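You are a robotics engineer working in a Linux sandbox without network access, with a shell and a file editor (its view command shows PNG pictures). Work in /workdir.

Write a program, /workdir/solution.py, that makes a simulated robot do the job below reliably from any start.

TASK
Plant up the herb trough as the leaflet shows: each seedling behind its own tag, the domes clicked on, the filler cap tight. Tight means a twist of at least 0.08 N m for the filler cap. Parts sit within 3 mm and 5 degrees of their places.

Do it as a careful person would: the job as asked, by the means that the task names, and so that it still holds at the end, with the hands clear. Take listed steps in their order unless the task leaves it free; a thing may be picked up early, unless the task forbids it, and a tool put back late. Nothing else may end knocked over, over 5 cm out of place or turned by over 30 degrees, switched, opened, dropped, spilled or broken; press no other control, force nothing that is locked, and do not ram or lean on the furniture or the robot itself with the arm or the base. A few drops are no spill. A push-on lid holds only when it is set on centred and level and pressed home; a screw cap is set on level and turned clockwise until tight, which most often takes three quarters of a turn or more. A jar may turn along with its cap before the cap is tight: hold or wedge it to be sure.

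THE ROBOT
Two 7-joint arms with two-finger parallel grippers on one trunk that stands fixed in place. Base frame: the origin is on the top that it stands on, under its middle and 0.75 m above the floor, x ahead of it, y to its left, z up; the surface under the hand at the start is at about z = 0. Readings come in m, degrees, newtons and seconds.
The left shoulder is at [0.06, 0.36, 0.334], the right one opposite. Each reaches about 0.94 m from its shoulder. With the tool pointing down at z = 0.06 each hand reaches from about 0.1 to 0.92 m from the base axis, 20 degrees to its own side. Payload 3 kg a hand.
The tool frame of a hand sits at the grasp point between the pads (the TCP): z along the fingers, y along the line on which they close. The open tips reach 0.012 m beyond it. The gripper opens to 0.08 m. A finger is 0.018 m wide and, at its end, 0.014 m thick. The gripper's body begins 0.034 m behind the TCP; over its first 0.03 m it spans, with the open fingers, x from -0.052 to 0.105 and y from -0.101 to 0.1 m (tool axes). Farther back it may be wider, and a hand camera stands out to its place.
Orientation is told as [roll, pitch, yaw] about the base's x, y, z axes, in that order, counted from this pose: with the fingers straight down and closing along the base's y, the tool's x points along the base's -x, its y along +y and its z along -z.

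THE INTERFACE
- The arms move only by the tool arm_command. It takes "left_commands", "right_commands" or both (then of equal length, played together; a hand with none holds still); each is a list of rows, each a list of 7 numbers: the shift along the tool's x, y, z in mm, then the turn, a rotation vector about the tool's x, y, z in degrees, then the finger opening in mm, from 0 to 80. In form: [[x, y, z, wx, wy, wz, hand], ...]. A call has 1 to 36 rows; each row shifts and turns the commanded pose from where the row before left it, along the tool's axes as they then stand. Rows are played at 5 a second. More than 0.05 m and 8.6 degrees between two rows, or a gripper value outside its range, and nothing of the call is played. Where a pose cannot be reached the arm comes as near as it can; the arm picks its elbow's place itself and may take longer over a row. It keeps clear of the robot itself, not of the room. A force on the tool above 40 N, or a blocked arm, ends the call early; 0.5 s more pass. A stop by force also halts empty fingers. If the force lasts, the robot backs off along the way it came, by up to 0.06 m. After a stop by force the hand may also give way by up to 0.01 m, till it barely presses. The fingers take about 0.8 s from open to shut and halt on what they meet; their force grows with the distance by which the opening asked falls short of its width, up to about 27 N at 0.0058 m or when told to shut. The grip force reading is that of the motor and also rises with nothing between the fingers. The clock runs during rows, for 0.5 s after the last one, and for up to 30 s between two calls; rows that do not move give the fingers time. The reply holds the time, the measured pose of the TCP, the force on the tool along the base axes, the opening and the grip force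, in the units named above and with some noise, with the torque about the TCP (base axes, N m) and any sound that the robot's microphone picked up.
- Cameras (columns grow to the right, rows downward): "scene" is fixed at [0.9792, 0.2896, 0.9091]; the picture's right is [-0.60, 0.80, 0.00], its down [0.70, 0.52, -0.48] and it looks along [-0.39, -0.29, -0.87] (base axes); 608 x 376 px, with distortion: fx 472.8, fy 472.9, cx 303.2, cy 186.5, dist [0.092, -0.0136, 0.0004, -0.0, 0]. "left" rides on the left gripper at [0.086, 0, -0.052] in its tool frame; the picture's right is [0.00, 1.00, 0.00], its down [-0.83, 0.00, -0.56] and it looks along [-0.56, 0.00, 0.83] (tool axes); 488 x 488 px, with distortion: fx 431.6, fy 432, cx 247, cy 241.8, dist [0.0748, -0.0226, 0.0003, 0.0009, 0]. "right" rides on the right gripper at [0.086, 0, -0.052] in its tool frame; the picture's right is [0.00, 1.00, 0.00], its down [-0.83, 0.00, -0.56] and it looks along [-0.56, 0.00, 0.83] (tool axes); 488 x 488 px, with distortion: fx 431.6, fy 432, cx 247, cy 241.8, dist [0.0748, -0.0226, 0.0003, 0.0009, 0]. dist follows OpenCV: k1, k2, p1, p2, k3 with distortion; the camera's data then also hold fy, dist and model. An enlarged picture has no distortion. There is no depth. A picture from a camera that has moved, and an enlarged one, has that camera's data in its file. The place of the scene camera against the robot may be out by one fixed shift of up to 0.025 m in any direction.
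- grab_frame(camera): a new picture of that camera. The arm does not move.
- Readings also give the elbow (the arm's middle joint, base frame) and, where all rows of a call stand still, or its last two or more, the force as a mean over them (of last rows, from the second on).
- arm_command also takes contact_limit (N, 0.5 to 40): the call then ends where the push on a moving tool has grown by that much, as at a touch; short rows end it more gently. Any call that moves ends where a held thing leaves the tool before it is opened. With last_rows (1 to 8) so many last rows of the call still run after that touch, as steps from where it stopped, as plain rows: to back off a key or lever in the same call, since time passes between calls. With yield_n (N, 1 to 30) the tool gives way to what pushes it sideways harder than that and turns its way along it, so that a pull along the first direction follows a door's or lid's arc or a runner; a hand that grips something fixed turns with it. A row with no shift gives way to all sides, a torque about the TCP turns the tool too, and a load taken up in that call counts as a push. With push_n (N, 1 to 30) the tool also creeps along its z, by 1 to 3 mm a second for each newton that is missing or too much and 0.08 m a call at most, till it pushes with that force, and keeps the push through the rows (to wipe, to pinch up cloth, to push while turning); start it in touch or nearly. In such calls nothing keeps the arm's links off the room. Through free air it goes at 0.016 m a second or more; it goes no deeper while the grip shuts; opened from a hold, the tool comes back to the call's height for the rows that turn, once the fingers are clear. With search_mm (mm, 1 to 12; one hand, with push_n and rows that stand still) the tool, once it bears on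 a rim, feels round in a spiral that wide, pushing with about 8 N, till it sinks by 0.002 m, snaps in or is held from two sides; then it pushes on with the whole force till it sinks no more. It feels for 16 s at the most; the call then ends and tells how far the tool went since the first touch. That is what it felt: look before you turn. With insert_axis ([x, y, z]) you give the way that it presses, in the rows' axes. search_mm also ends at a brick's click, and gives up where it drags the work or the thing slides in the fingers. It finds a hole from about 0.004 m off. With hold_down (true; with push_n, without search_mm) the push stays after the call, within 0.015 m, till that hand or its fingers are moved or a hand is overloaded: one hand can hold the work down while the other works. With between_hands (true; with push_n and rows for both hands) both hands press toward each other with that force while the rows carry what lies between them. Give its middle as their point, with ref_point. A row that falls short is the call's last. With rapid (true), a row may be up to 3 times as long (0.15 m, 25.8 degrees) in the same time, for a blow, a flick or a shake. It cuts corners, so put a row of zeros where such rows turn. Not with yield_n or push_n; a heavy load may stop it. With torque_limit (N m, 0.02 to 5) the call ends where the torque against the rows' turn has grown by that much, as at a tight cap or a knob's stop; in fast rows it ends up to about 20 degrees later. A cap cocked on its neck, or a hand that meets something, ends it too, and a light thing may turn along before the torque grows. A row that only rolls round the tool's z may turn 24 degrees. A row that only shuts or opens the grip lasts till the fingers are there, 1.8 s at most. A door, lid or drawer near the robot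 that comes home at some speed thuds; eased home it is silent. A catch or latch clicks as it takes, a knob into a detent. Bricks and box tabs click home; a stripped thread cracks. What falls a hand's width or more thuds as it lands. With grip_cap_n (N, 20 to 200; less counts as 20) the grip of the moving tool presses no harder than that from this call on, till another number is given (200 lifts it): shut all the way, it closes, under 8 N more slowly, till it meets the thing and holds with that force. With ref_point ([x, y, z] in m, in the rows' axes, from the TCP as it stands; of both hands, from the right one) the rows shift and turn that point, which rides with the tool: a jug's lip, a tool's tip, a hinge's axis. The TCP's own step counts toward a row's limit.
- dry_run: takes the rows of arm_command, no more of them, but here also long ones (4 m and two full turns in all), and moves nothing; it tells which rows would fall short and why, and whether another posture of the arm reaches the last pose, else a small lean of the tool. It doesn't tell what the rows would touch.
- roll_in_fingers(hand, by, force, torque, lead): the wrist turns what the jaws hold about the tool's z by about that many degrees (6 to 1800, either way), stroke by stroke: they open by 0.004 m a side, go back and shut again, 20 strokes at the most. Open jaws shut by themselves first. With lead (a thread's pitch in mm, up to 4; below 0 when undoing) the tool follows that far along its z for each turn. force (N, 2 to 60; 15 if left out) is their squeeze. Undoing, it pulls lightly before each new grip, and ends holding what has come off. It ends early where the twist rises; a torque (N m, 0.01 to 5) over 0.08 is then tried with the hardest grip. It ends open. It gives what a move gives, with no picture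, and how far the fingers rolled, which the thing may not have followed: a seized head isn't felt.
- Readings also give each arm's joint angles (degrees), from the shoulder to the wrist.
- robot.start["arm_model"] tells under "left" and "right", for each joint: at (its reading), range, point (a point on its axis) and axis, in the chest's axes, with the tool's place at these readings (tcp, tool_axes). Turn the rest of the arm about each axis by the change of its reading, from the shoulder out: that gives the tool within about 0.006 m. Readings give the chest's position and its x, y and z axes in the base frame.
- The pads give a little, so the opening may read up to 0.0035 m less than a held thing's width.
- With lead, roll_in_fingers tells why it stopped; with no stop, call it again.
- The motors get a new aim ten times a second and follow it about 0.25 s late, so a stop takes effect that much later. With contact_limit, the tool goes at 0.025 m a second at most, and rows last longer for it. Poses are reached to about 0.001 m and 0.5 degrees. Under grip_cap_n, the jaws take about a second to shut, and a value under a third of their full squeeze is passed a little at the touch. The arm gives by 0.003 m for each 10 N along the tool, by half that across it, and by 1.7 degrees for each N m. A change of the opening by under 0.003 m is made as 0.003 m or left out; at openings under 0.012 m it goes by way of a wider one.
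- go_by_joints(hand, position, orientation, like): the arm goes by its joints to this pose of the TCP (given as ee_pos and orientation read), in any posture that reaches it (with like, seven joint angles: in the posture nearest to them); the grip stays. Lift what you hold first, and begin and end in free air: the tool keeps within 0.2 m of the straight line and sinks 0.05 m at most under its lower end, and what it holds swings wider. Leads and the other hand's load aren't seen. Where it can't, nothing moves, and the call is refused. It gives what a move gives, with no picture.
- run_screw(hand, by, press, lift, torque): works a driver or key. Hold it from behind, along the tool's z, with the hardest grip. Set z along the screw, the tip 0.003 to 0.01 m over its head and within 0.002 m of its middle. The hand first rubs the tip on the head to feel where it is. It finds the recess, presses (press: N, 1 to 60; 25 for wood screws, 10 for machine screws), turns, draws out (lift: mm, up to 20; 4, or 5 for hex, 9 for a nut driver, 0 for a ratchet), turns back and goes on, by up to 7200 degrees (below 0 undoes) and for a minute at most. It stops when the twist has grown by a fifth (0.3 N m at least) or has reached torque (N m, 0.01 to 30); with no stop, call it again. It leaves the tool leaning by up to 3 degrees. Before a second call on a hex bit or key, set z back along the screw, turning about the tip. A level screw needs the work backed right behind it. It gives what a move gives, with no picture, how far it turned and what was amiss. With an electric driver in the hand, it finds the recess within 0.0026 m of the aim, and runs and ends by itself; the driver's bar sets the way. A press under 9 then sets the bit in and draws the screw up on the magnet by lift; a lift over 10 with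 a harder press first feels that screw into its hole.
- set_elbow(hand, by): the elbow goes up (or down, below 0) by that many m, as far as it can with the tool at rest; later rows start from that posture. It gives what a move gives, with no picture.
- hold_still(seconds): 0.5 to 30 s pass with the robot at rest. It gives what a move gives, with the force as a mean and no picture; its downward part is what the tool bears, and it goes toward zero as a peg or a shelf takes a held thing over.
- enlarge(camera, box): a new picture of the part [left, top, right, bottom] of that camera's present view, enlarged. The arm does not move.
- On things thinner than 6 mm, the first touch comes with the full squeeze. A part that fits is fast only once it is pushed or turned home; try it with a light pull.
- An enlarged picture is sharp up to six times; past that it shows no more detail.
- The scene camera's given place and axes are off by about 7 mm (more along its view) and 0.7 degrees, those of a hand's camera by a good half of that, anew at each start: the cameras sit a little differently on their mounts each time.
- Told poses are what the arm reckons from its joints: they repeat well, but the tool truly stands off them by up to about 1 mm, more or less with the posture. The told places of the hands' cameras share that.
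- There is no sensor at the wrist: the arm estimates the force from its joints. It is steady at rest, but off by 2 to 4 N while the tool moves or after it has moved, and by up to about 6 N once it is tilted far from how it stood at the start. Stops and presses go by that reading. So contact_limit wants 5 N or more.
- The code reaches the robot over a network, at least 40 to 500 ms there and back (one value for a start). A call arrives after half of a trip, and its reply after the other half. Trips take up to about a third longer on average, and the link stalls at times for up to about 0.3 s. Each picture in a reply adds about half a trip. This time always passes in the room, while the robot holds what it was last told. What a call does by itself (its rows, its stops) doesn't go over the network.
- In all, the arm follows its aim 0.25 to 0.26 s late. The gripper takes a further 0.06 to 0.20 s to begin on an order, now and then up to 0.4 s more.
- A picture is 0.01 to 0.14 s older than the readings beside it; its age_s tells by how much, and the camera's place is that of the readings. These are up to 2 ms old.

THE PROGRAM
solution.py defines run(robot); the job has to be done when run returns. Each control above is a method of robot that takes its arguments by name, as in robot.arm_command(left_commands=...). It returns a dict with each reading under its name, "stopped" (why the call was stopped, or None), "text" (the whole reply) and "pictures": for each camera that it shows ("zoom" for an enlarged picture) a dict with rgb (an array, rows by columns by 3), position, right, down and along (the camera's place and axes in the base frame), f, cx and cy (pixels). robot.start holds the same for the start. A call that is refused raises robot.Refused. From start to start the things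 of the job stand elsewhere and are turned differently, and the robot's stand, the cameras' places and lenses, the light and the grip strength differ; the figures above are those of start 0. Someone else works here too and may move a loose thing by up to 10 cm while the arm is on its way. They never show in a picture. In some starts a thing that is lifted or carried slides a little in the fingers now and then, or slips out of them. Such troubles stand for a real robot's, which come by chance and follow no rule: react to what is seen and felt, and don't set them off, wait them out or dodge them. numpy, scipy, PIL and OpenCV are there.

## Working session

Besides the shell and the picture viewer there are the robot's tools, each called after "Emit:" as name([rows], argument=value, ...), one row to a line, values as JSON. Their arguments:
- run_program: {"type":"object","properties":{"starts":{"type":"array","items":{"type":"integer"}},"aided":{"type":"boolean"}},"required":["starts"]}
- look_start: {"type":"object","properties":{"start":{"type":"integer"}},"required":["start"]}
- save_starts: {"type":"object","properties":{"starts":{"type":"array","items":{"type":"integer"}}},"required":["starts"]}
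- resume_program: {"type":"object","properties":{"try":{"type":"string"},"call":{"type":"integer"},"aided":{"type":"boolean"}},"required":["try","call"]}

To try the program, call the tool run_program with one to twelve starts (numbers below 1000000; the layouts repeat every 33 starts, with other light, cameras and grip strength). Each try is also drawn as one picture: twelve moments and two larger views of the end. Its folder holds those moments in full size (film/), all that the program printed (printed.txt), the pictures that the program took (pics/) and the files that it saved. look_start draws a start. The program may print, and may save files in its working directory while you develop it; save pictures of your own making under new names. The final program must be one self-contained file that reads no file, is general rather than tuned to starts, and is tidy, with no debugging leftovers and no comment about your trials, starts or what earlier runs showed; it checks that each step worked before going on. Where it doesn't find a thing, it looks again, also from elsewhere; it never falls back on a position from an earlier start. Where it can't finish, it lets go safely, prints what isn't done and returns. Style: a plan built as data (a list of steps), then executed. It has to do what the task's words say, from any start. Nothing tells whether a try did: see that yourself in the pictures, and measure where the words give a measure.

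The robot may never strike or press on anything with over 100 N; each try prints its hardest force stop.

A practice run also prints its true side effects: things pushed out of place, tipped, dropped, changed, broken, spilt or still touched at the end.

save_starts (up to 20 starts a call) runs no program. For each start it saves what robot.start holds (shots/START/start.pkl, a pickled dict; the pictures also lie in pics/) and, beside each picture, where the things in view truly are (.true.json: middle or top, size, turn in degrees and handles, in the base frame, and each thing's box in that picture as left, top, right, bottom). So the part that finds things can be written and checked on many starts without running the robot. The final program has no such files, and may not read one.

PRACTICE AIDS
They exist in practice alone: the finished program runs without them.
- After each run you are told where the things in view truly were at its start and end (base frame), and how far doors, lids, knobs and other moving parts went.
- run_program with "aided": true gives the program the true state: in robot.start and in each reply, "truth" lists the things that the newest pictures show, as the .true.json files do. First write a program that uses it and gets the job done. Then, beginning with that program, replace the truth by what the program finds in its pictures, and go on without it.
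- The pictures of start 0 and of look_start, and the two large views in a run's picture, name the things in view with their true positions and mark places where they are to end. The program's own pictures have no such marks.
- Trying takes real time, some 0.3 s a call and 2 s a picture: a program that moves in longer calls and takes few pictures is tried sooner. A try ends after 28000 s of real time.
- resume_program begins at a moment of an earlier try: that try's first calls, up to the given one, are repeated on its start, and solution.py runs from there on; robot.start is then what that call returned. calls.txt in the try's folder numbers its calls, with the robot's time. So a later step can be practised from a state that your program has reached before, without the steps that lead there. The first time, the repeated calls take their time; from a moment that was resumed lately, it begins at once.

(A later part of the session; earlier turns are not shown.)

Emit:
run_program(starts=[86541,30001,134294,549175,315399,835805,233421,137171,114496,718280,461875])

```text
start 86541: the program ran to its end; ended at 900 s after 441 calls; force stops 0; side effects: none; picture: runs/093_start86541/film.png
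truly, at the start (base frame, m): herb trough middle [0.544, -0.108, 0.031], turned 92.0 degrees; pot deck middle [0.523, -0.491, 0.025], turned 174.0 degrees; wick pot middle [0.677, -0.159, 0.027], turned -22.0 degrees; basil seedling middle [0.563, 0.217, 0.036], turned 103.0 degrees; basil tag middle [0.623, 0.317, 0.025], turned 103.0 degrees; wick pot middle [0.533, -0.386, 0.032], turned 84.0 degrees; chive seedling middle [0.553, 0.321, 0.038], turned 151.0 degrees; chive tag middle [0.66, 0.151, 0.025], turned 103.0 degrees; wick pot middle [0.443, -0.377, 0.032], turned 84.0 degrees; red kale seedling middle [0.582, 0.134, 0.035], turned 103.0 degrees; red kale tag middle [0.641, 0.234, 0.025], turned 103.0 degrees; filler cap middle [0.539, -0.317, 0.013], turned 84.0 degrees; clear dome middle [0.489, 0.113, 0.047], turned 103.0 degrees; clear dome middle [0.471, 0.196, 0.047], turned 103.0 degrees; clear dome middle [0.45, 0.28, 0.034], turned -109.0 degrees; parts tray middle [0.554, 0.214, 0.012], turned 103.0 degrees
truly, at the end (base frame, m): herb trough middle [0.54, -0.107, 0.031], turned 93.0 degrees; pot deck middle [0.54, -0.107, 0.067], turned 93.0 degrees; wick pot middle [0.537, -0.198, 0.048], turned 9.0 degrees; basil seedling middle [0.536, -0.197, 0.079], turned 177.0 degrees; basil tag middle [0.583, -0.196, 0.07], turned 92.0 degrees; wick pot middle [0.533, -0.128, 0.048], turned 119.0 degrees; chive seedling middle [0.533, -0.127, 0.081], turned 95.0 degrees; chive tag middle [0.58, -0.126, 0.07], turned 92.0 degrees; wick pot middle [0.529, -0.058, 0.048], turned 159.0 degrees; red kale seedling middle [0.53, -0.058, 0.078], turned 162.0 degrees; red kale tag middle [0.576, -0.055, 0.07], turned 93.0 degrees; filler cap middle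 [0.527, 0.0, 0.069], turned -73.0 degrees; clear dome middle [0.537, -0.198, 0.105], turned 87.0 degrees; clear dome middle [0.533, -0.128, 0.105], turned 76.0 degrees; clear dome middle [0.529, -0.058, 0.105], turned -178.0 degrees; orange walking shorts middle [0.272, 0.568, 0.028], its own corners (two of the hem, then the upper outer ends) [[0.235, 0.591, 0.001], [0.242, 0.497, 0.001], [0.228, 0.484, 0.044], [0.206, 0.611, 0.011]], the middle of its top edge [0.262, 0.485, 0.051], 22% lying open
deck: the deck has slipped out of the fingers
All done.

start 30001: the program ran to its end; ended at 932 s after 450 calls; force stops 0; side effects: none; picture: runs/093_start30001/film.png
truly, at the start (base frame, m): herb trough middle [0.514, -0.045, 0.031], turned 88.0 degrees; pot deck middle [0.514, -0.406, 0.025], turned 178.0 degrees; wick pot middle [0.667, -0.04, 0.027], turned -71.0 degrees; basil seedling middle [0.531, 0.282, 0.036], turned 88.0 degrees; basil tag middle [0.614, 0.365, 0.025], turned 88.0 degrees; wick pot middle [0.517, -0.3, 0.032], turned 88.0 degrees; chive seedling middle [0.534, 0.367, 0.038], turned 88.0 degrees; chive tag middle [0.609, 0.195, 0.025], turned 88.0 degrees; red kale seedling middle [0.529, 0.197, 0.035], turned 88.0 degrees; red kale tag middle [0.611, 0.28, 0.025], turned 88.0 degrees; clear dome middle [0.43, 0.18, 0.034], turned -78.0 degrees; clear dome middle [0.436, 0.285, 0.047], turned 88.0 degrees; clear dome middle [0.439, 0.37, 0.047], turned 88.0 degrees; parts tray middle [0.521, 0.283, 0.012], turned 88.0 degrees; folded shorts middle [0.548, 0.679, 0.024], turned 89.0 degrees; folded shorts middle [0.567, 0.694, 0.008], turned 86.0 degrees
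truly, at the end (base frame, m): herb trough middle [0.514, -0.045, 0.031], turned 88.0 degrees; pot deck middle [0.513, -0.046, 0.067], turned 88.0 degrees; wick pot middle [0.501, -0.135, 0.048], turned -47.0 degrees; basil seedling middle [0.501, -0.134, 0.079], turned 51.0 degrees; basil tag middle [0.548, -0.138, 0.07], turned 87.0 degrees; wick pot middle [0.504, -0.065, 0.048], turned 115.0 degrees; chive seedling middle [0.505, -0.065, 0.081], turned 137.0 degrees; chive tag middle [0.55, -0.068, 0.07], turned 87.0 degrees; wick pot middle [0.507, 0.004, 0.048], turned 18.0 degrees; red kale seedling middle [0.506, 0.004, 0.078], turned 39.0 degrees; red kale tag middle [0.554, 0.002, 0.07], turned 87.0 degrees; filler cap middle [0.51, 0.062, 0.069], turned -75.0 degrees; clear dome middle [0.507, 0.004, 0.105], turned 132.0 degrees; clear dome middle [0.501, -0.135, 0.105], turned 141.0 degrees; clear dome middle [0.504, -0.065, 0.105], turned -16.0 degrees; orange walking shorts middle [0.272, 0.651, 0.028], its own corners (two of the hem, then the upper outer ends) [[0.236, 0.676, 0.001], [0.241, 0.581, 0.001], [0.226, 0.569, 0.044], [0.208, 0.696, 0.011]], the middle of its top edge [0.261, 0.569, 0.051], 22% lying open
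pot: the pot is not where it was
All done.

start 134294: the program ran to its end; ended at 812 s after 400 calls; force stops 0; side effects: none; picture: runs/093_start134294/film.png
truly, at the start (base frame, m): herb trough middle [0.526, -0.058, 0.031], turned 76.0 degrees; pot deck middle [0.466, -0.509, 0.023], turned -178.0 degrees; wick pot middle [0.416, -0.342, 0.032], turned -125.0 degrees; basil seedling middle [0.583, 0.267, 0.036], turned 85.0 degrees; basil tag middle [0.67, 0.345, 0.025], turned 85.0 degrees; wick pot middle [0.504, -0.338, 0.032], turned 89.0 degrees; chive seedling middle [0.602, 0.357, 0.038], turned 142.0 degrees; chive tag middle [0.655, 0.176, 0.025], turned 85.0 degrees; wick pot middle [0.713, -0.105, 0.027], turned 128.0 degrees; red kale seedling middle [0.575, 0.183, 0.035], turned 85.0 degrees; red kale tag middle [0.663, 0.26, 0.025], turned 85.0 degrees; filler cap middle [0.505, -0.269, 0.013], turned 89.0 degrees; clear dome middle [0.481, 0.191, 0.047], turned 85.0 degrees; clear dome middle [0.488, 0.276, 0.047], turned 85.0 degrees; clear dome middle [0.496, 0.36, 0.047], turned 85.0 degrees; parts tray middle [0.573, 0.268, 0.012], turned 85.0 degrees
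truly, at the end (base frame, m): herb trough middle [0.527, -0.058, 0.031], turned 76.0 degrees; pot deck middle [0.528, -0.058, 0.067], turned 76.0 degrees; wick pot middle [0.532, -0.007, 0.048], turned -15.0 degrees; basil seedling middle [0.498, -0.144, 0.079], turned 7.0 degrees; basil tag middle [0.543, -0.155, 0.07], turned 76.0 degrees; wick pot middle [0.514, -0.075, 0.048], turned 150.0 degrees; chive seedling middle [0.515, -0.075, 0.081], turned -164.0 degrees; chive tag middle [0.56, -0.087, 0.07], turned 76.0 degrees; wick pot middle [0.499, -0.144, 0.048], turned 155.0 degrees; red kale seedling middle [0.532, -0.007, 0.078], turned 157.0 degrees; red kale tag middle [0.577, -0.019, 0.07], turned 76.0 degrees; filler cap middle [0.546, 0.049, 0.069], turned -63.0 degrees; clear dome middle [0.499, -0.144, 0.105], turned 99.0 degrees; clear dome middle [0.514, -0.075, 0.105], turned 88.0 degrees; clear dome middle [0.532, -0.007, 0.105], turned 1.0 degrees; orange walking shorts middle [0.342, 0.636, 0.028], its own corners (two of the hem, then the upper outer ends) [[0.308, 0.663, 0.001], [0.306, 0.569, 0.001], [0.291, 0.557, 0.044], [0.282, 0.685, 0.011]], the middle of its top edge [0.325, 0.555, 0.051], 22% lying open
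All done.

start 549175: the program ran to its end; ended at 1224 s after 508 calls; force stops 0; side effects: none; picture: runs/093_start549175/film.png
truly, at the start (base frame, m): herb trough middle [0.525, -0.154, 0.031], turned 91.0 degrees; pot deck middle [0.409, -0.526, 0.025], turned -3.0 degrees; wick pot middle [0.638, -0.408, 0.032], turned 32.0 degrees; basil seedling middle [0.564, 0.151, 0.036], turned 91.0 degrees; basil tag middle [0.642, 0.238, 0.025], turned 91.0 degrees; wick pot middle [0.518, -0.436, 0.032], turned 84.0 degrees; chive seedling middle [0.55, 0.25, 0.038], turned 105.0 degrees; chive tag middle [0.646, 0.068, 0.025], turned 91.0 degrees; wick pot middle [0.433, -0.398, 0.032], turned -104.0 degrees; red kale seedling middle [0.566, 0.066, 0.035], turned 91.0 degrees; red kale tag middle [0.644, 0.153, 0.025], turned 91.0 degrees; filler cap middle [0.531, -0.36, 0.013], turned -117.0 degrees; clear dome middle [0.477, 0.051, 0.034], turned 166.0 degrees; clear dome middle [0.469, 0.149, 0.047], turned 91.0 degrees; clear dome middle [0.474, 0.25, 0.034], turned -9.0 degrees; parts tray middle [0.554, 0.151, 0.012], turned 91.0 degrees
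truly, at the end (base frame, m): herb trough middle [0.525, -0.154, 0.031], turned 91.0 degrees; pot deck middle [0.524, -0.155, 0.067], turned 91.0 degrees; wick pot middle [0.516, -0.175, 0.048], turned 60.0 degrees; basil seedling middle [0.516, -0.246, 0.079], turned 101.0 degrees; basil tag middle [0.564, -0.245, 0.07], turned 91.0 degrees; wick pot middle [0.514, -0.105, 0.048], turned 114.0 degrees; chive seedling middle [0.515, -0.174, 0.081], turned 134.0 degrees; chive tag middle [0.563, -0.174, 0.07], turned 91.0 degrees; wick pot middle [0.517, -0.245, 0.048], turned -40.0 degrees; red kale seedling middle [0.514, -0.106, 0.078], turned 36.0 degrees; red kale tag middle [0.561, -0.105, 0.07], turned 91.0 degrees; filler cap middle [0.514, -0.047, 0.069], turned 84.0 degrees; clear dome middle [0.516, -0.175, 0.105], turned -164.0 degrees; clear dome middle [0.517, -0.245, 0.105], turned 52.0 degrees; clear dome middle [0.514, -0.105, 0.105], turned 172.0 degrees; orange walking shorts middle [0.293, 0.542, 0.028], its own corners (two of the hem, then the upper outer ends) [[0.258, 0.567, 0.001], [0.26, 0.472, 0.001], [0.245, 0.46, 0.044], [0.23, 0.588, 0.011]], the middle of its top edge [0.279, 0.459, 0.051], 22% lying open
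All done.

start 315399: the program ran to its end; ended at 986 s after 444 calls; force stops 0; side effects: none; picture: runs/093_start315399/film.png
truly, at the start (base frame, m): herb trough middle [0.518, -0.046, 0.031], turned 85.0 degrees; pot deck middle [0.49, -0.427, 0.025], turned 173.0 degrees; wick pot middle [0.64, -0.077, 0.027], turned -20.0 degrees; basil seedling middle [0.563, 0.25, 0.036], turned 81.0 degrees; basil tag middle [0.655, 0.322, 0.025], turned 81.0 degrees; wick pot middle [0.502, -0.322, 0.032], turned 83.0 degrees; chive seedling middle [0.576, 0.334, 0.038], turned 81.0 degrees; chive tag middle [0.629, 0.154, 0.025], turned 81.0 degrees; red kale seedling middle [0.55, 0.166, 0.035], turned 81.0 degrees; red kale tag middle [0.642, 0.238, 0.025], turned 81.0 degrees; filler cap middle [0.51, -0.254, 0.013], turned 83.0 degrees; clear dome middle [0.435, 0.189, 0.034], turned 124.0 degrees; clear dome middle [0.469, 0.265, 0.047], turned 81.0 degrees; clear dome middle [0.482, 0.349, 0.047], turned 81.0 degrees; herb trough leaflet middle [0.208, -0.022, 0.133], turned 87.0 degrees; parts tray middle [0.498, -0.358, 0.007], turned 83.0 degrees
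truly, at the end (base frame, m): herb trough middle [0.518, -0.045, 0.031], turned 85.0 degrees; pot deck middle [0.518, -0.045, 0.067], turned 85.0 degrees; wick pot middle [0.501, -0.133, 0.048], turned 20.0 degrees; basil seedling middle [0.502, -0.132, 0.079], turned 31.0 degrees; basil tag middle [0.548, -0.138, 0.07], turned 85.0 degrees; wick pot middle [0.507, -0.063, 0.048], turned 123.0 degrees; chive seedling middle [0.506, -0.063, 0.081], turned 145.0 degrees; chive tag middle [0.554, -0.068, 0.07], turned 85.0 degrees; wick pot middle [0.513, 0.006, 0.048], turned 17.0 degrees; red kale seedling middle [0.514, 0.006, 0.078], turned 73.0 degrees; red kale tag middle [0.56, 0.001, 0.07], turned 85.0 degrees; filler cap middle [0.519, 0.064, 0.069], turned -135.0 degrees; clear dome middle [0.513, 0.006, 0.105], turned -82.0 degrees; clear dome middle [0.501, -0.133, 0.105], turned 90.0 degrees; clear dome middle [0.507, -0.063, 0.105], turned 71.0 degrees; orange walking shorts middle [0.326, 0.646, 0.028], its own corners (two of the hem, then the upper outer ends) [[0.292, 0.673, 0.001], [0.289, 0.579, 0.001], [0.274, 0.567, 0.044], [0.266, 0.696, 0.011]], the middle of its top edge [0.308, 0.564, 0.051], 22% lying open
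dome: the dome is not where it was
All done.

start 835805: the program ran to its end; ended at 934 s after 453 calls; force stops 0; side effects: none; picture: runs/093_start835805/film.png
truly, at the start (base frame, m): herb trough middle [0.508, -0.121, 0.031], turned 86.0 degrees; pot deck middle [0.515, -0.547, 0.025], turned -23.0 degrees; wick pot middle [0.649, -0.244, 0.027], turned 12.0 degrees; basil seedling middle [0.572, 0.188, 0.036], turned 89.0 degrees; basil tag middle [0.654, 0.271, 0.025], turned 89.0 degrees; wick pot middle [0.492, -0.404, 0.032], turned 83.0 degrees; chive seedling middle [0.574, 0.273, 0.038], turned 89.0 degrees; chive tag middle [0.65, 0.101, 0.025], turned 89.0 degrees; wick pot middle [0.403, -0.393, 0.032], turned 83.0 degrees; red kale seedling middle [0.57, 0.103, 0.035], turned 89.0 degrees; red kale tag middle [0.652, 0.186, 0.025], turned 89.0 degrees; filler cap middle [0.5, -0.335, 0.013], turned 83.0 degrees; clear dome middle [0.475, 0.105, 0.047], turned 89.0 degrees; clear dome middle [0.477, 0.19, 0.047], turned 89.0 degrees; clear dome middle [0.47, 0.295, 0.034], turned 46.0 degrees; parts tray middle [0.562, 0.188, 0.012], turned 89.0 degrees
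truly, at the end (base frame, m): herb trough middle [0.508, -0.121, 0.031], turned 86.0 degrees; pot deck middle [0.508, -0.122, 0.067], turned 87.0 degrees; wick pot middle [0.494, -0.211, 0.048], turned 30.0 degrees; basil seedling middle [0.493, -0.211, 0.079], turned 118.0 degrees; basil tag middle [0.54, -0.214, 0.07], turned 87.0 degrees; wick pot middle [0.498, -0.141, 0.048], turned 139.0 degrees; chive seedling middle [0.498, -0.14, 0.081], turned 138.0 degrees; chive tag middle [0.545, -0.144, 0.07], turned 87.0 degrees; wick pot middle [0.503, -0.072, 0.048], turned 158.0 degrees; red kale seedling middle [0.503, -0.073, 0.078], turned 47.0 degrees; red kale tag middle [0.549, -0.074, 0.07], turned 86.0 degrees; filler cap middle [0.506, -0.013, 0.069], turned -69.0 degrees; clear dome middle [0.494, -0.211, 0.105], turned 46.0 degrees; clear dome middle [0.498, -0.141, 0.105], turned 79.0 degrees; clear dome middle [0.503, -0.072, 0.105], turned 148.0 degrees; orange walking shorts middle [0.307, 0.566, 0.028], its own corners (two of the hem, then the upper outer ends) [[0.272, 0.592, 0.001], [0.271, 0.498, 0.001], [0.256, 0.486, 0.044], [0.245, 0.614, 0.011]], the middle of its top edge [0.29, 0.484, 0.051], 22% lying open
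pot: the pot is not where it was
All done.

start 233421: the program ran to its end; ended at 807 s after 393 calls; force stops 0; side effects: none; picture: runs/093_start233421/film.png
truly, at the start (base frame, m): herb trough middle [0.503, -0.052, 0.031], turned 80.0 degrees; pot deck middle [0.407, -0.454, 0.025], turned -179.0 degrees; basil seedling middle [0.536, 0.293, 0.036], turned 83.0 degrees; basil tag middle [0.626, 0.367, 0.025], turned 83.0 degrees; wick pot middle [0.492, -0.329, 0.032], turned 84.0 degrees; chive seedling middle [0.562, 0.373, 0.038], turned 173.0 degrees; chive tag middle [0.605, 0.199, 0.025], turned 83.0 degrees; wick pot middle [0.641, -0.13, 0.027], turned 162.0 degrees; red kale seedling middle [0.526, 0.208, 0.035], turned 83.0 degrees; red kale tag middle [0.615, 0.283, 0.025], turned 83.0 degrees; filler cap middle [0.499, -0.26, 0.013], turned 84.0 degrees; clear dome middle [0.431, 0.22, 0.047], turned 83.0 degrees; clear dome middle [0.442, 0.304, 0.047], turned 83.0 degrees; clear dome middle [0.452, 0.389, 0.047], turned 83.0 degrees; parts tray middle [0.526, 0.294, 0.012], turned 83.0 degrees; folded shorts middle [0.58, 0.657, 0.024], turned 85.0 degrees
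truly, at the end (base frame, m): herb trough middle [0.503, -0.051, 0.031], turned 80.0 degrees; pot deck middle [0.502, -0.052, 0.067], turned 80.0 degrees; wick pot middle [0.503, -0.001, 0.048], turned 145.0 degrees; basil seedling middle [0.478, -0.138, 0.079], turned 41.0 degrees; basil tag middle [0.524, -0.148, 0.07], turned 80.0 degrees; wick pot middle [0.49, -0.07, 0.048], turned 120.0 degrees; chive seedling middle [0.489, -0.07, 0.081], turned -123.0 degrees; chive tag middle [0.537, -0.079, 0.07], turned 80.0 degrees; wick pot middle [0.478, -0.139, 0.048], turned 179.0 degrees; red kale seedling middle [0.503, 0.0, 0.078], turned 176.0 degrees; red kale tag middle [0.548, -0.01, 0.07], turned 80.0 degrees; filler cap middle [0.514, 0.056, 0.069], turned -140.0 degrees; clear dome middle [0.478, -0.139, 0.105], turned 99.0 degrees; clear dome middle [0.49, -0.07, 0.105], turned 119.0 degrees; clear dome middle [0.503, -0.001, 0.105], turned -18.0 degrees; orange walking shorts middle [0.303, 0.646, 0.028], its own corners (two of the hem, then the upper outer ends) [[0.268, 0.673, 0.001], [0.267, 0.578, 0.001], [0.252, 0.567, 0.044], [0.242, 0.695, 0.011]], the middle of its top edge [0.286, 0.564, 0.051], 22% lying open
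All done.

start 137171: the program ran to its end; ended at 901 s after 442 calls; force stops 0; side effects: none; picture: runs/093_start137171/film.png
truly, at the start (base frame, m): herb trough middle [0.503, -0.065, 0.031], turned 97.0 degrees; pot deck middle [0.466, -0.524, 0.022], turned 25.0 degrees; wick pot middle [0.699, -0.204, 0.027], turned -81.0 degrees; basil seedling middle [0.554, 0.248, 0.036], turned 85.0 degrees; basil tag middle [0.641, 0.326, 0.025], turned 85.0 degrees; wick pot middle [0.483, -0.341, 0.032], turned 87.0 degrees; chive seedling middle [0.574, 0.343, 0.038], turned -173.0 degrees; chive tag middle [0.626, 0.157, 0.025], turned 85.0 degrees; wick pot middle [0.565, -0.316, 0.032], turned -168.0 degrees; red kale seedling middle [0.547, 0.164, 0.035], turned 85.0 degrees; red kale tag middle [0.634, 0.241, 0.025], turned 85.0 degrees; filler cap middle [0.487, -0.272, 0.013], turned 87.0 degrees; clear dome middle [0.452, 0.172, 0.047], turned 85.0 degrees; clear dome middle [0.459, 0.257, 0.047], turned 85.0 degrees; clear dome middle [0.467, 0.341, 0.047], turned 85.0 degrees; parts tray middle [0.544, 0.249, 0.012], turned 85.0 degrees
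truly, at the end (base frame, m): herb trough middle [0.503, -0.066, 0.031], turned 97.0 degrees; pot deck middle [0.504, -0.067, 0.067], turned 97.0 degrees; wick pot middle [0.507, -0.157, 0.048], turned -60.0 degrees; basil seedling middle [0.507, -0.156, 0.079], turned 16.0 degrees; basil tag middle [0.553, -0.152, 0.07], turned 98.0 degrees; wick pot middle [0.489, -0.017, 0.048], turned 150.0 degrees; chive seedling middle [0.498, -0.088, 0.081], turned -125.0 degrees; chive tag middle [0.543, -0.081, 0.07], turned 98.0 degrees; wick pot middle [0.497, -0.087, 0.048], turned -144.0 degrees; red kale seedling middle [0.488, -0.017, 0.078], turned 163.0 degrees; red kale tag middle [0.535, -0.012, 0.07], turned 97.0 degrees; filler cap middle [0.482, 0.039, 0.069], turned -112.0 degrees; clear dome middle [0.507, -0.157, 0.105], turned 92.0 degrees; clear dome middle [0.497, -0.087, 0.105], turned 111.0 degrees; clear dome middle [0.489, -0.017, 0.105], turned -1.0 degrees; orange walking shorts middle [0.313, 0.624, 0.028], its own corners (two of the hem, then the upper outer ends) [[0.278, 0.651, 0.001], [0.278, 0.556, 0.001], [0.263, 0.544, 0.044], [0.252, 0.672, 0.011]], the middle of its top edge [0.297, 0.542, 0.051], 22% lying open
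dome: stopped in row 3 (left hand): the held thing left the tool; the commanded pose is now the measured one
All done.

start 114496: the program ran to its end; ended at 1000 s after 439 calls; force stops 0; side effects: none; picture: runs/093_start114496/film.png
truly, at the start (base frame, m): herb trough middle [0.522, -0.03, 0.031], turned 85.0 degrees; pot deck middle [0.458, -0.463, 0.024], turned 151.0 degrees; wick pot middle [0.618, -0.264, 0.032], turned -73.0 degrees; basil seedling middle [0.537, 0.271, 0.036], turned 88.0 degrees; basil tag middle [0.621, 0.353, 0.025], turned 88.0 degrees; wick pot middle [0.529, -0.306, 0.032], turned 90.0 degrees; chive seedling middle [0.553, 0.358, 0.038], turned -74.0 degrees; chive tag middle [0.614, 0.183, 0.025], turned 88.0 degrees; wick pot middle [0.452, -0.229, 0.032], turned 89.0 degrees; red kale seedling middle [0.553, 0.17, 0.035], turned -131.0 degrees; red kale tag middle [0.617, 0.268, 0.025], turned 88.0 degrees; filler cap middle [0.529, -0.237, 0.013], turned 90.0 degrees; clear dome middle [0.434, 0.188, 0.034], turned 135.0 degrees; clear dome middle [0.443, 0.275, 0.047], turned 88.0 degrees; clear dome middle [0.446, 0.36, 0.047], turned 88.0 degrees; parts tray middle [0.527, 0.272, 0.012], turned 88.0 degrees
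truly, at the end (base frame, m): herb trough middle [0.523, -0.03, 0.031], turned 85.0 degrees; pot deck middle [0.523, -0.031, 0.067], turned 85.0 degrees; wick pot middle [0.513, -0.049, 0.048], turned -79.0 degrees; basil seedling middle [0.508, -0.119, 0.079], turned 17.0 degrees; basil tag middle [0.554, -0.124, 0.07], turned 85.0 degrees; wick pot middle [0.519, 0.02, 0.048], turned 101.0 degrees; chive seedling middle [0.514, -0.05, 0.081], turned 20.0 degrees; chive tag middle [0.56, -0.054, 0.07], turned 85.0 degrees; wick pot middle [0.508, -0.119, 0.048], turned 118.0 degrees; red kale seedling middle [0.519, 0.019, 0.078], turned -150.0 degrees; red kale tag middle [0.566, 0.015, 0.07], turned 85.0 degrees; filler cap middle [0.525, 0.078, 0.069], turned -132.0 degrees; clear dome middle [0.519, 0.02, 0.105], turned -87.0 degrees; clear dome middle [0.508, -0.119, 0.105], turned 114.0 degrees; clear dome middle [0.513, -0.049, 0.105], turned 8.0 degrees; orange walking shorts middle [0.266, 0.644, 0.028], its own corners (two of the hem, then the upper outer ends) [[0.229, 0.668, 0.001], [0.235, 0.573, 0.001], [0.221, 0.561, 0.044], [0.201, 0.687, 0.011]], the middle of its top edge [0.255, 0.561, 0.051], 22% lying open
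chive seedling: the chive seedling is not where it was
All done.

start 718280: the program ran to its end; ended at 814 s after 393 calls; force stops 0; side effects: none; picture: runs/093_start718280/film.png
truly, at the start (base frame, m): herb trough middle [0.494, -0.006, 0.031], turned 97.0 degrees; pot deck middle [0.473, -0.361, 0.024], turned -83.0 degrees; wick pot middle [0.68, -0.277, 0.032], turned -96.0 degrees; basil seedling middle [0.498, 0.3, 0.036], turned 93.0 degrees; basil tag middle [0.574, 0.388, 0.025], turned 93.0 degrees; wick pot middle [0.567, -0.268, 0.032], turned 97.0 degrees; chive seedling middle [0.494, 0.384, 0.038], turned 93.0 degrees; chive tag middle [0.582, 0.218, 0.025], turned 93.0 degrees; wick pot middle [0.372, -0.133, 0.027], turned -108.0 degrees; red kale seedling middle [0.502, 0.215, 0.035], turned 93.0 degrees; red kale tag middle [0.578, 0.303, 0.025], turned 93.0 degrees; filler cap middle [0.558, -0.199, 0.013], turned 97.0 degrees; clear dome middle [0.407, 0.21, 0.047], turned 93.0 degrees; clear dome middle [0.403, 0.295, 0.047], turned 93.0 degrees; clear dome middle [0.4, 0.38, 0.047], turned 93.0 degrees; folded shorts middle [0.435, 0.703, 0.024], turned 98.0 degrees
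truly, at the end (base frame, m): herb trough middle [0.494, -0.006, 0.031], turned 97.0 degrees; pot deck middle [0.493, -0.005, 0.067], turned 97.0 degrees; wick pot middle [0.478, 0.044, 0.048], turned -74.0 degrees; basil seedling middle [0.495, -0.095, 0.079], turned 58.0 degrees; basil tag middle [0.542, -0.09, 0.07], turned 98.0 degrees; wick pot middle [0.487, -0.025, 0.048], turned 102.0 degrees; chive seedling middle [0.488, -0.025, 0.081], turned 152.0 degrees; chive tag middle [0.534, -0.02, 0.07], turned 97.0 degrees; wick pot middle [0.495, -0.095, 0.048], turned -70.0 degrees; red kale seedling middle [0.478, 0.044, 0.078], turned 162.0 degrees; red kale tag middle [0.525, 0.049, 0.07], turned 98.0 degrees; filler cap middle [0.472, 0.101, 0.069], turned -116.0 degrees; clear dome middle [0.495, -0.095, 0.105], turned 127.0 degrees; clear dome middle [0.487, -0.025, 0.105], turned 10.0 degrees; clear dome middle [0.478, 0.044, 0.105], turned -6.0 degrees; folded shorts middle [0.435, 0.703, 0.024], turned 98.0 degrees
All done.

start 461875: the program ran to its end; ended at 891 s after 387 calls; force stops 0; side effects: none; picture: runs/093_start461875/film.png
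truly, at the start (base frame, m): herb trough middle [0.489, 0.003, 0.031], turned 93.0 degrees; pot deck middle [0.419, -0.398, 0.025], turned 4.0 degrees; wick pot middle [0.645, -0.035, 0.027], turned -175.0 degrees; basil seedling middle [0.527, 0.313, 0.036], turned 88.0 degrees; basil tag middle [0.61, 0.395, 0.025], turned 88.0 degrees; wick pot middle [0.514, -0.276, 0.032], turned 87.0 degrees; chive seedling middle [0.53, 0.398, 0.038], turned 88.0 degrees; chive tag middle [0.605, 0.225, 0.025], turned 88.0 degrees; wick pot middle [0.438, -0.199, 0.032], turned 66.0 degrees; red kale seedling middle [0.538, 0.245, 0.035], turned 142.0 degrees; red kale tag middle [0.607, 0.31, 0.025], turned 88.0 degrees; filler cap middle [0.517, -0.207, 0.013], turned 87.0 degrees; clear dome middle [0.43, 0.23, 0.047], turned 88.0 degrees; clear dome middle [0.432, 0.315, 0.047], turned 88.0 degrees; clear dome middle [0.435, 0.4, 0.047], turned 88.0 degrees; parts tray middle [0.517, 0.313, 0.012], turned 88.0 degrees
truly, at the end (base frame, m): herb trough middle [0.489, 0.002, 0.031], turned 93.0 degrees; pot deck middle [0.49, 0.002, 0.067], turned 93.0 degrees; wick pot middle [0.486, -0.088, 0.048], turned -156.0 degrees; basil seedling middle [0.487, -0.087, 0.079], turned 26.0 degrees; basil tag middle [0.532, -0.086, 0.07], turned 93.0 degrees; wick pot middle [0.479, 0.053, 0.048], turned 109.0 degrees; chive seedling middle [0.482, -0.018, 0.081], turned 140.0 degrees; chive tag middle [0.529, -0.016, 0.07], turned 93.0 degrees; wick pot middle [0.482, -0.018, 0.048], turned 87.0 degrees; red kale seedling middle [0.478, 0.053, 0.078], turned -149.0 degrees; red kale tag middle [0.524, 0.055, 0.07], turned 93.0 degrees; filler cap middle [0.475, 0.11,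 0.069], turned -131.0 degrees; clear dome middle [0.486, -0.088, 0.105], turned 2.0 degrees; clear dome middle [0.482, -0.018, 0.105], turned -5.0 degrees; clear dome middle [0.479, 0.053, 0.105], turned 3.0 degrees; folded shorts middle [0.508, 0.709, 0.024], turned 91.0 degrees
All done.
```

```bash
cd /workdir; ls runs/093_start86541; for d in runs/09[0-3]_*; do echo "$(basename $d): $(tr '\n' '|' < $d/printed.txt | cut -c1-260)"; done; grep -nE "open\(|np\.load|np\.save|imwrite|imread|pickle|truth|import " solution.py
```

```text
calls.txt
film
film.png
pics
printed.txt
solution.py
090_start1018: pot: the pot is not where it was|dome: the dome is not where it was|All done.|
090_start1061: All done.|
090_start1065: All done.|
090_start1083: dome: the dome is not where it was|All done.|
090_start1089: All done.|
090_start32077: dome: the dome is not to be seen|All done.|
091_start124959: All done.|
091_start136926: All done.|
091_start233567: All done.|
091_start268251: All done.|
091_start326045: All done.|
091_start326576: All done.|
091_start388474: All done.|
091_start52759: All done.|
091_start750349: All done.|
091_start874961: deck: stopped in row 3 (right hand): the held thing left the tool; the commanded pose is now the measured one|deck: the deck has slipped out of the fingers|All done.|
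091_start8893: All done.|
092_start117843: All done.|
092_start145444: pot: the pot is not where it was|All done.|
092_start198633: All done.|
092_start406266: All done.|
092_start500442: All done.|
092_start572980: All done.|
092_start593549: red kale seedling: the red kale seedling is not where it was|All done.|
092_start62027: basil seedling: the basil seedling is not where it was|All done.|
092_start737923: All done.|
092_start835617: All done.|
092_start878225: dome: the dome is not where it was|All done.|
093_start114496: chive seedling: the chive seedling is not where it was|All done.|
093_start134294: All done.|
093_start137171: dome: stopped in row 3 (left hand): the held thing left the tool; the commanded pose is now the measured one|All done.|
093_start233421: All done.|
093_start30001: pot: the pot is not where it was|All done.|
093_start315399: dome: the dome is not where it was|All done.|
093_start461875: All done.|
093_start549175: All done.|
093_start718280: All done.|
093_start835805: pot: the pot is not where it was|All done.|
093_start86541: deck: the deck has slipped out of the fingers|All done.|
6:import itertools
7:from contextlib import suppress
8:from dataclasses import dataclass, field
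9:from functools import cached_property
11:import cv2
12:import numpy as np
13:from scipy.ndimage import gaussian_filter1d
14:from scipy.spatial import ConvexHull, KDTree
15:from scipy.spatial.distance import cdist
16:from scipy.spatial.transform import Rotation
```

View /workdir/runs/093_start86541/film.png

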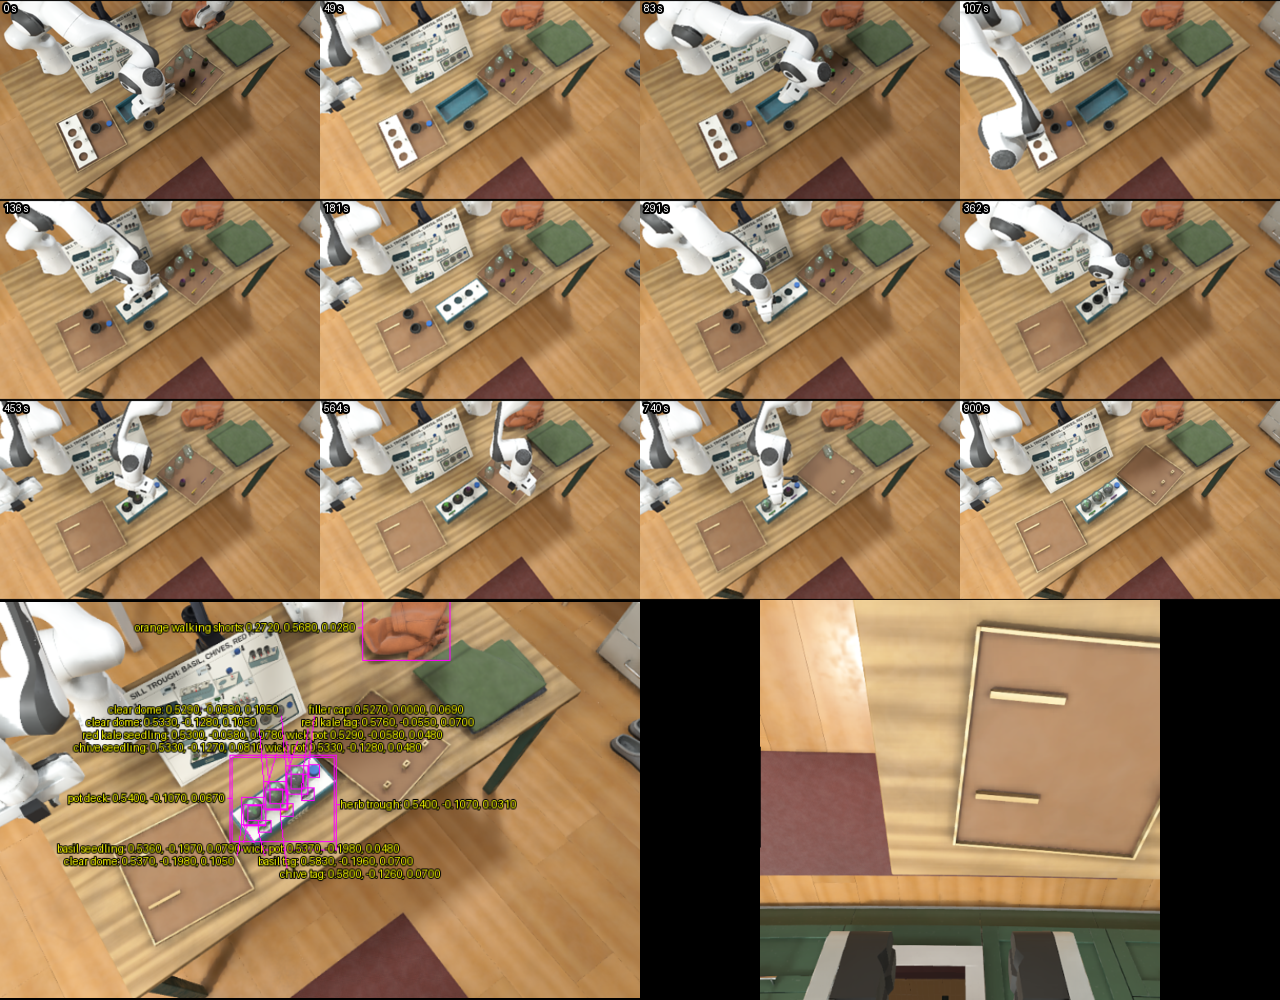

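View /workdir/runs/093_start137171/film.png

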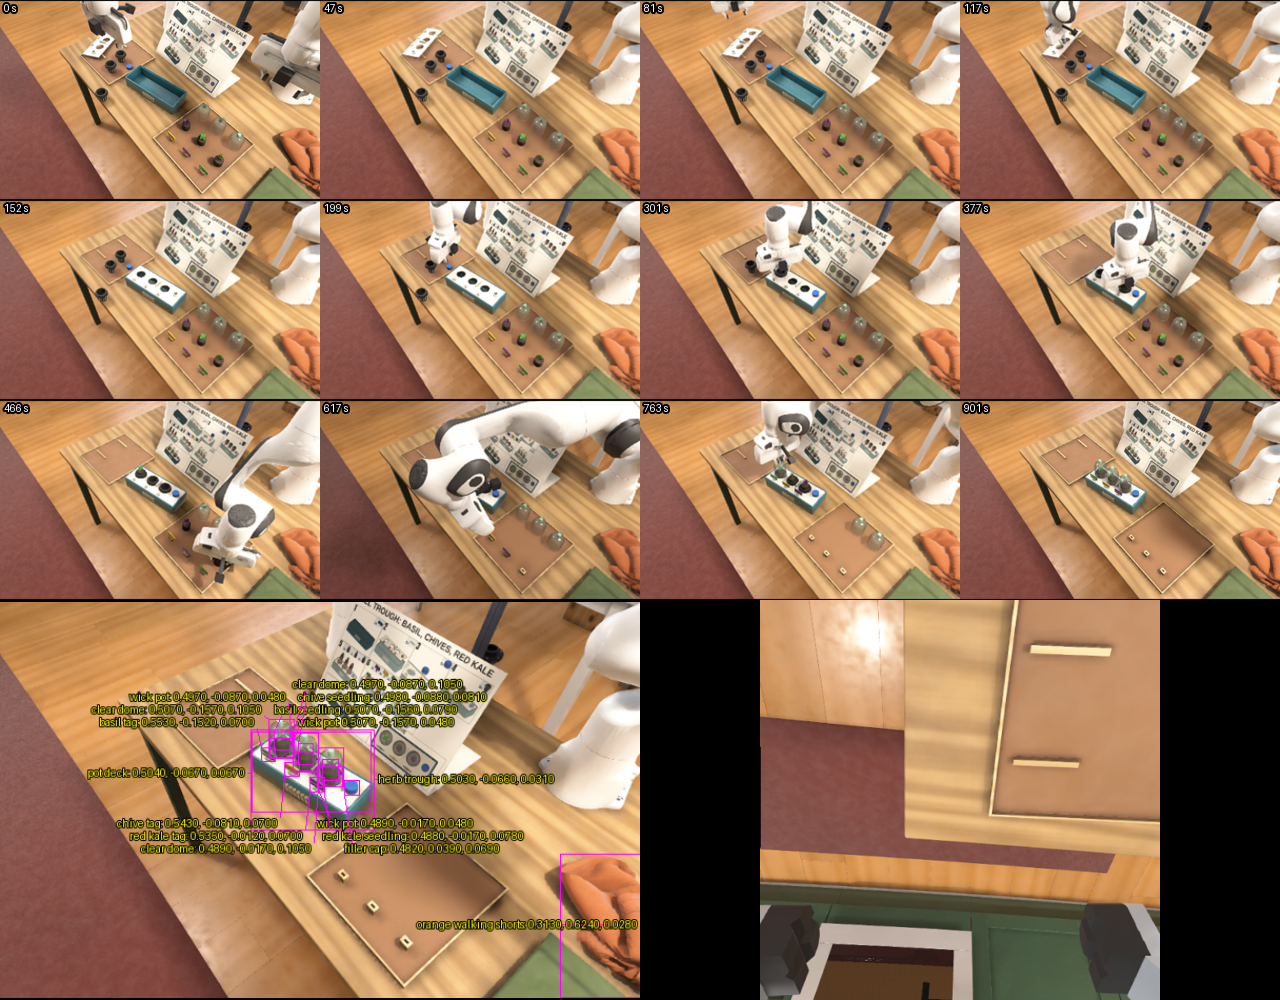

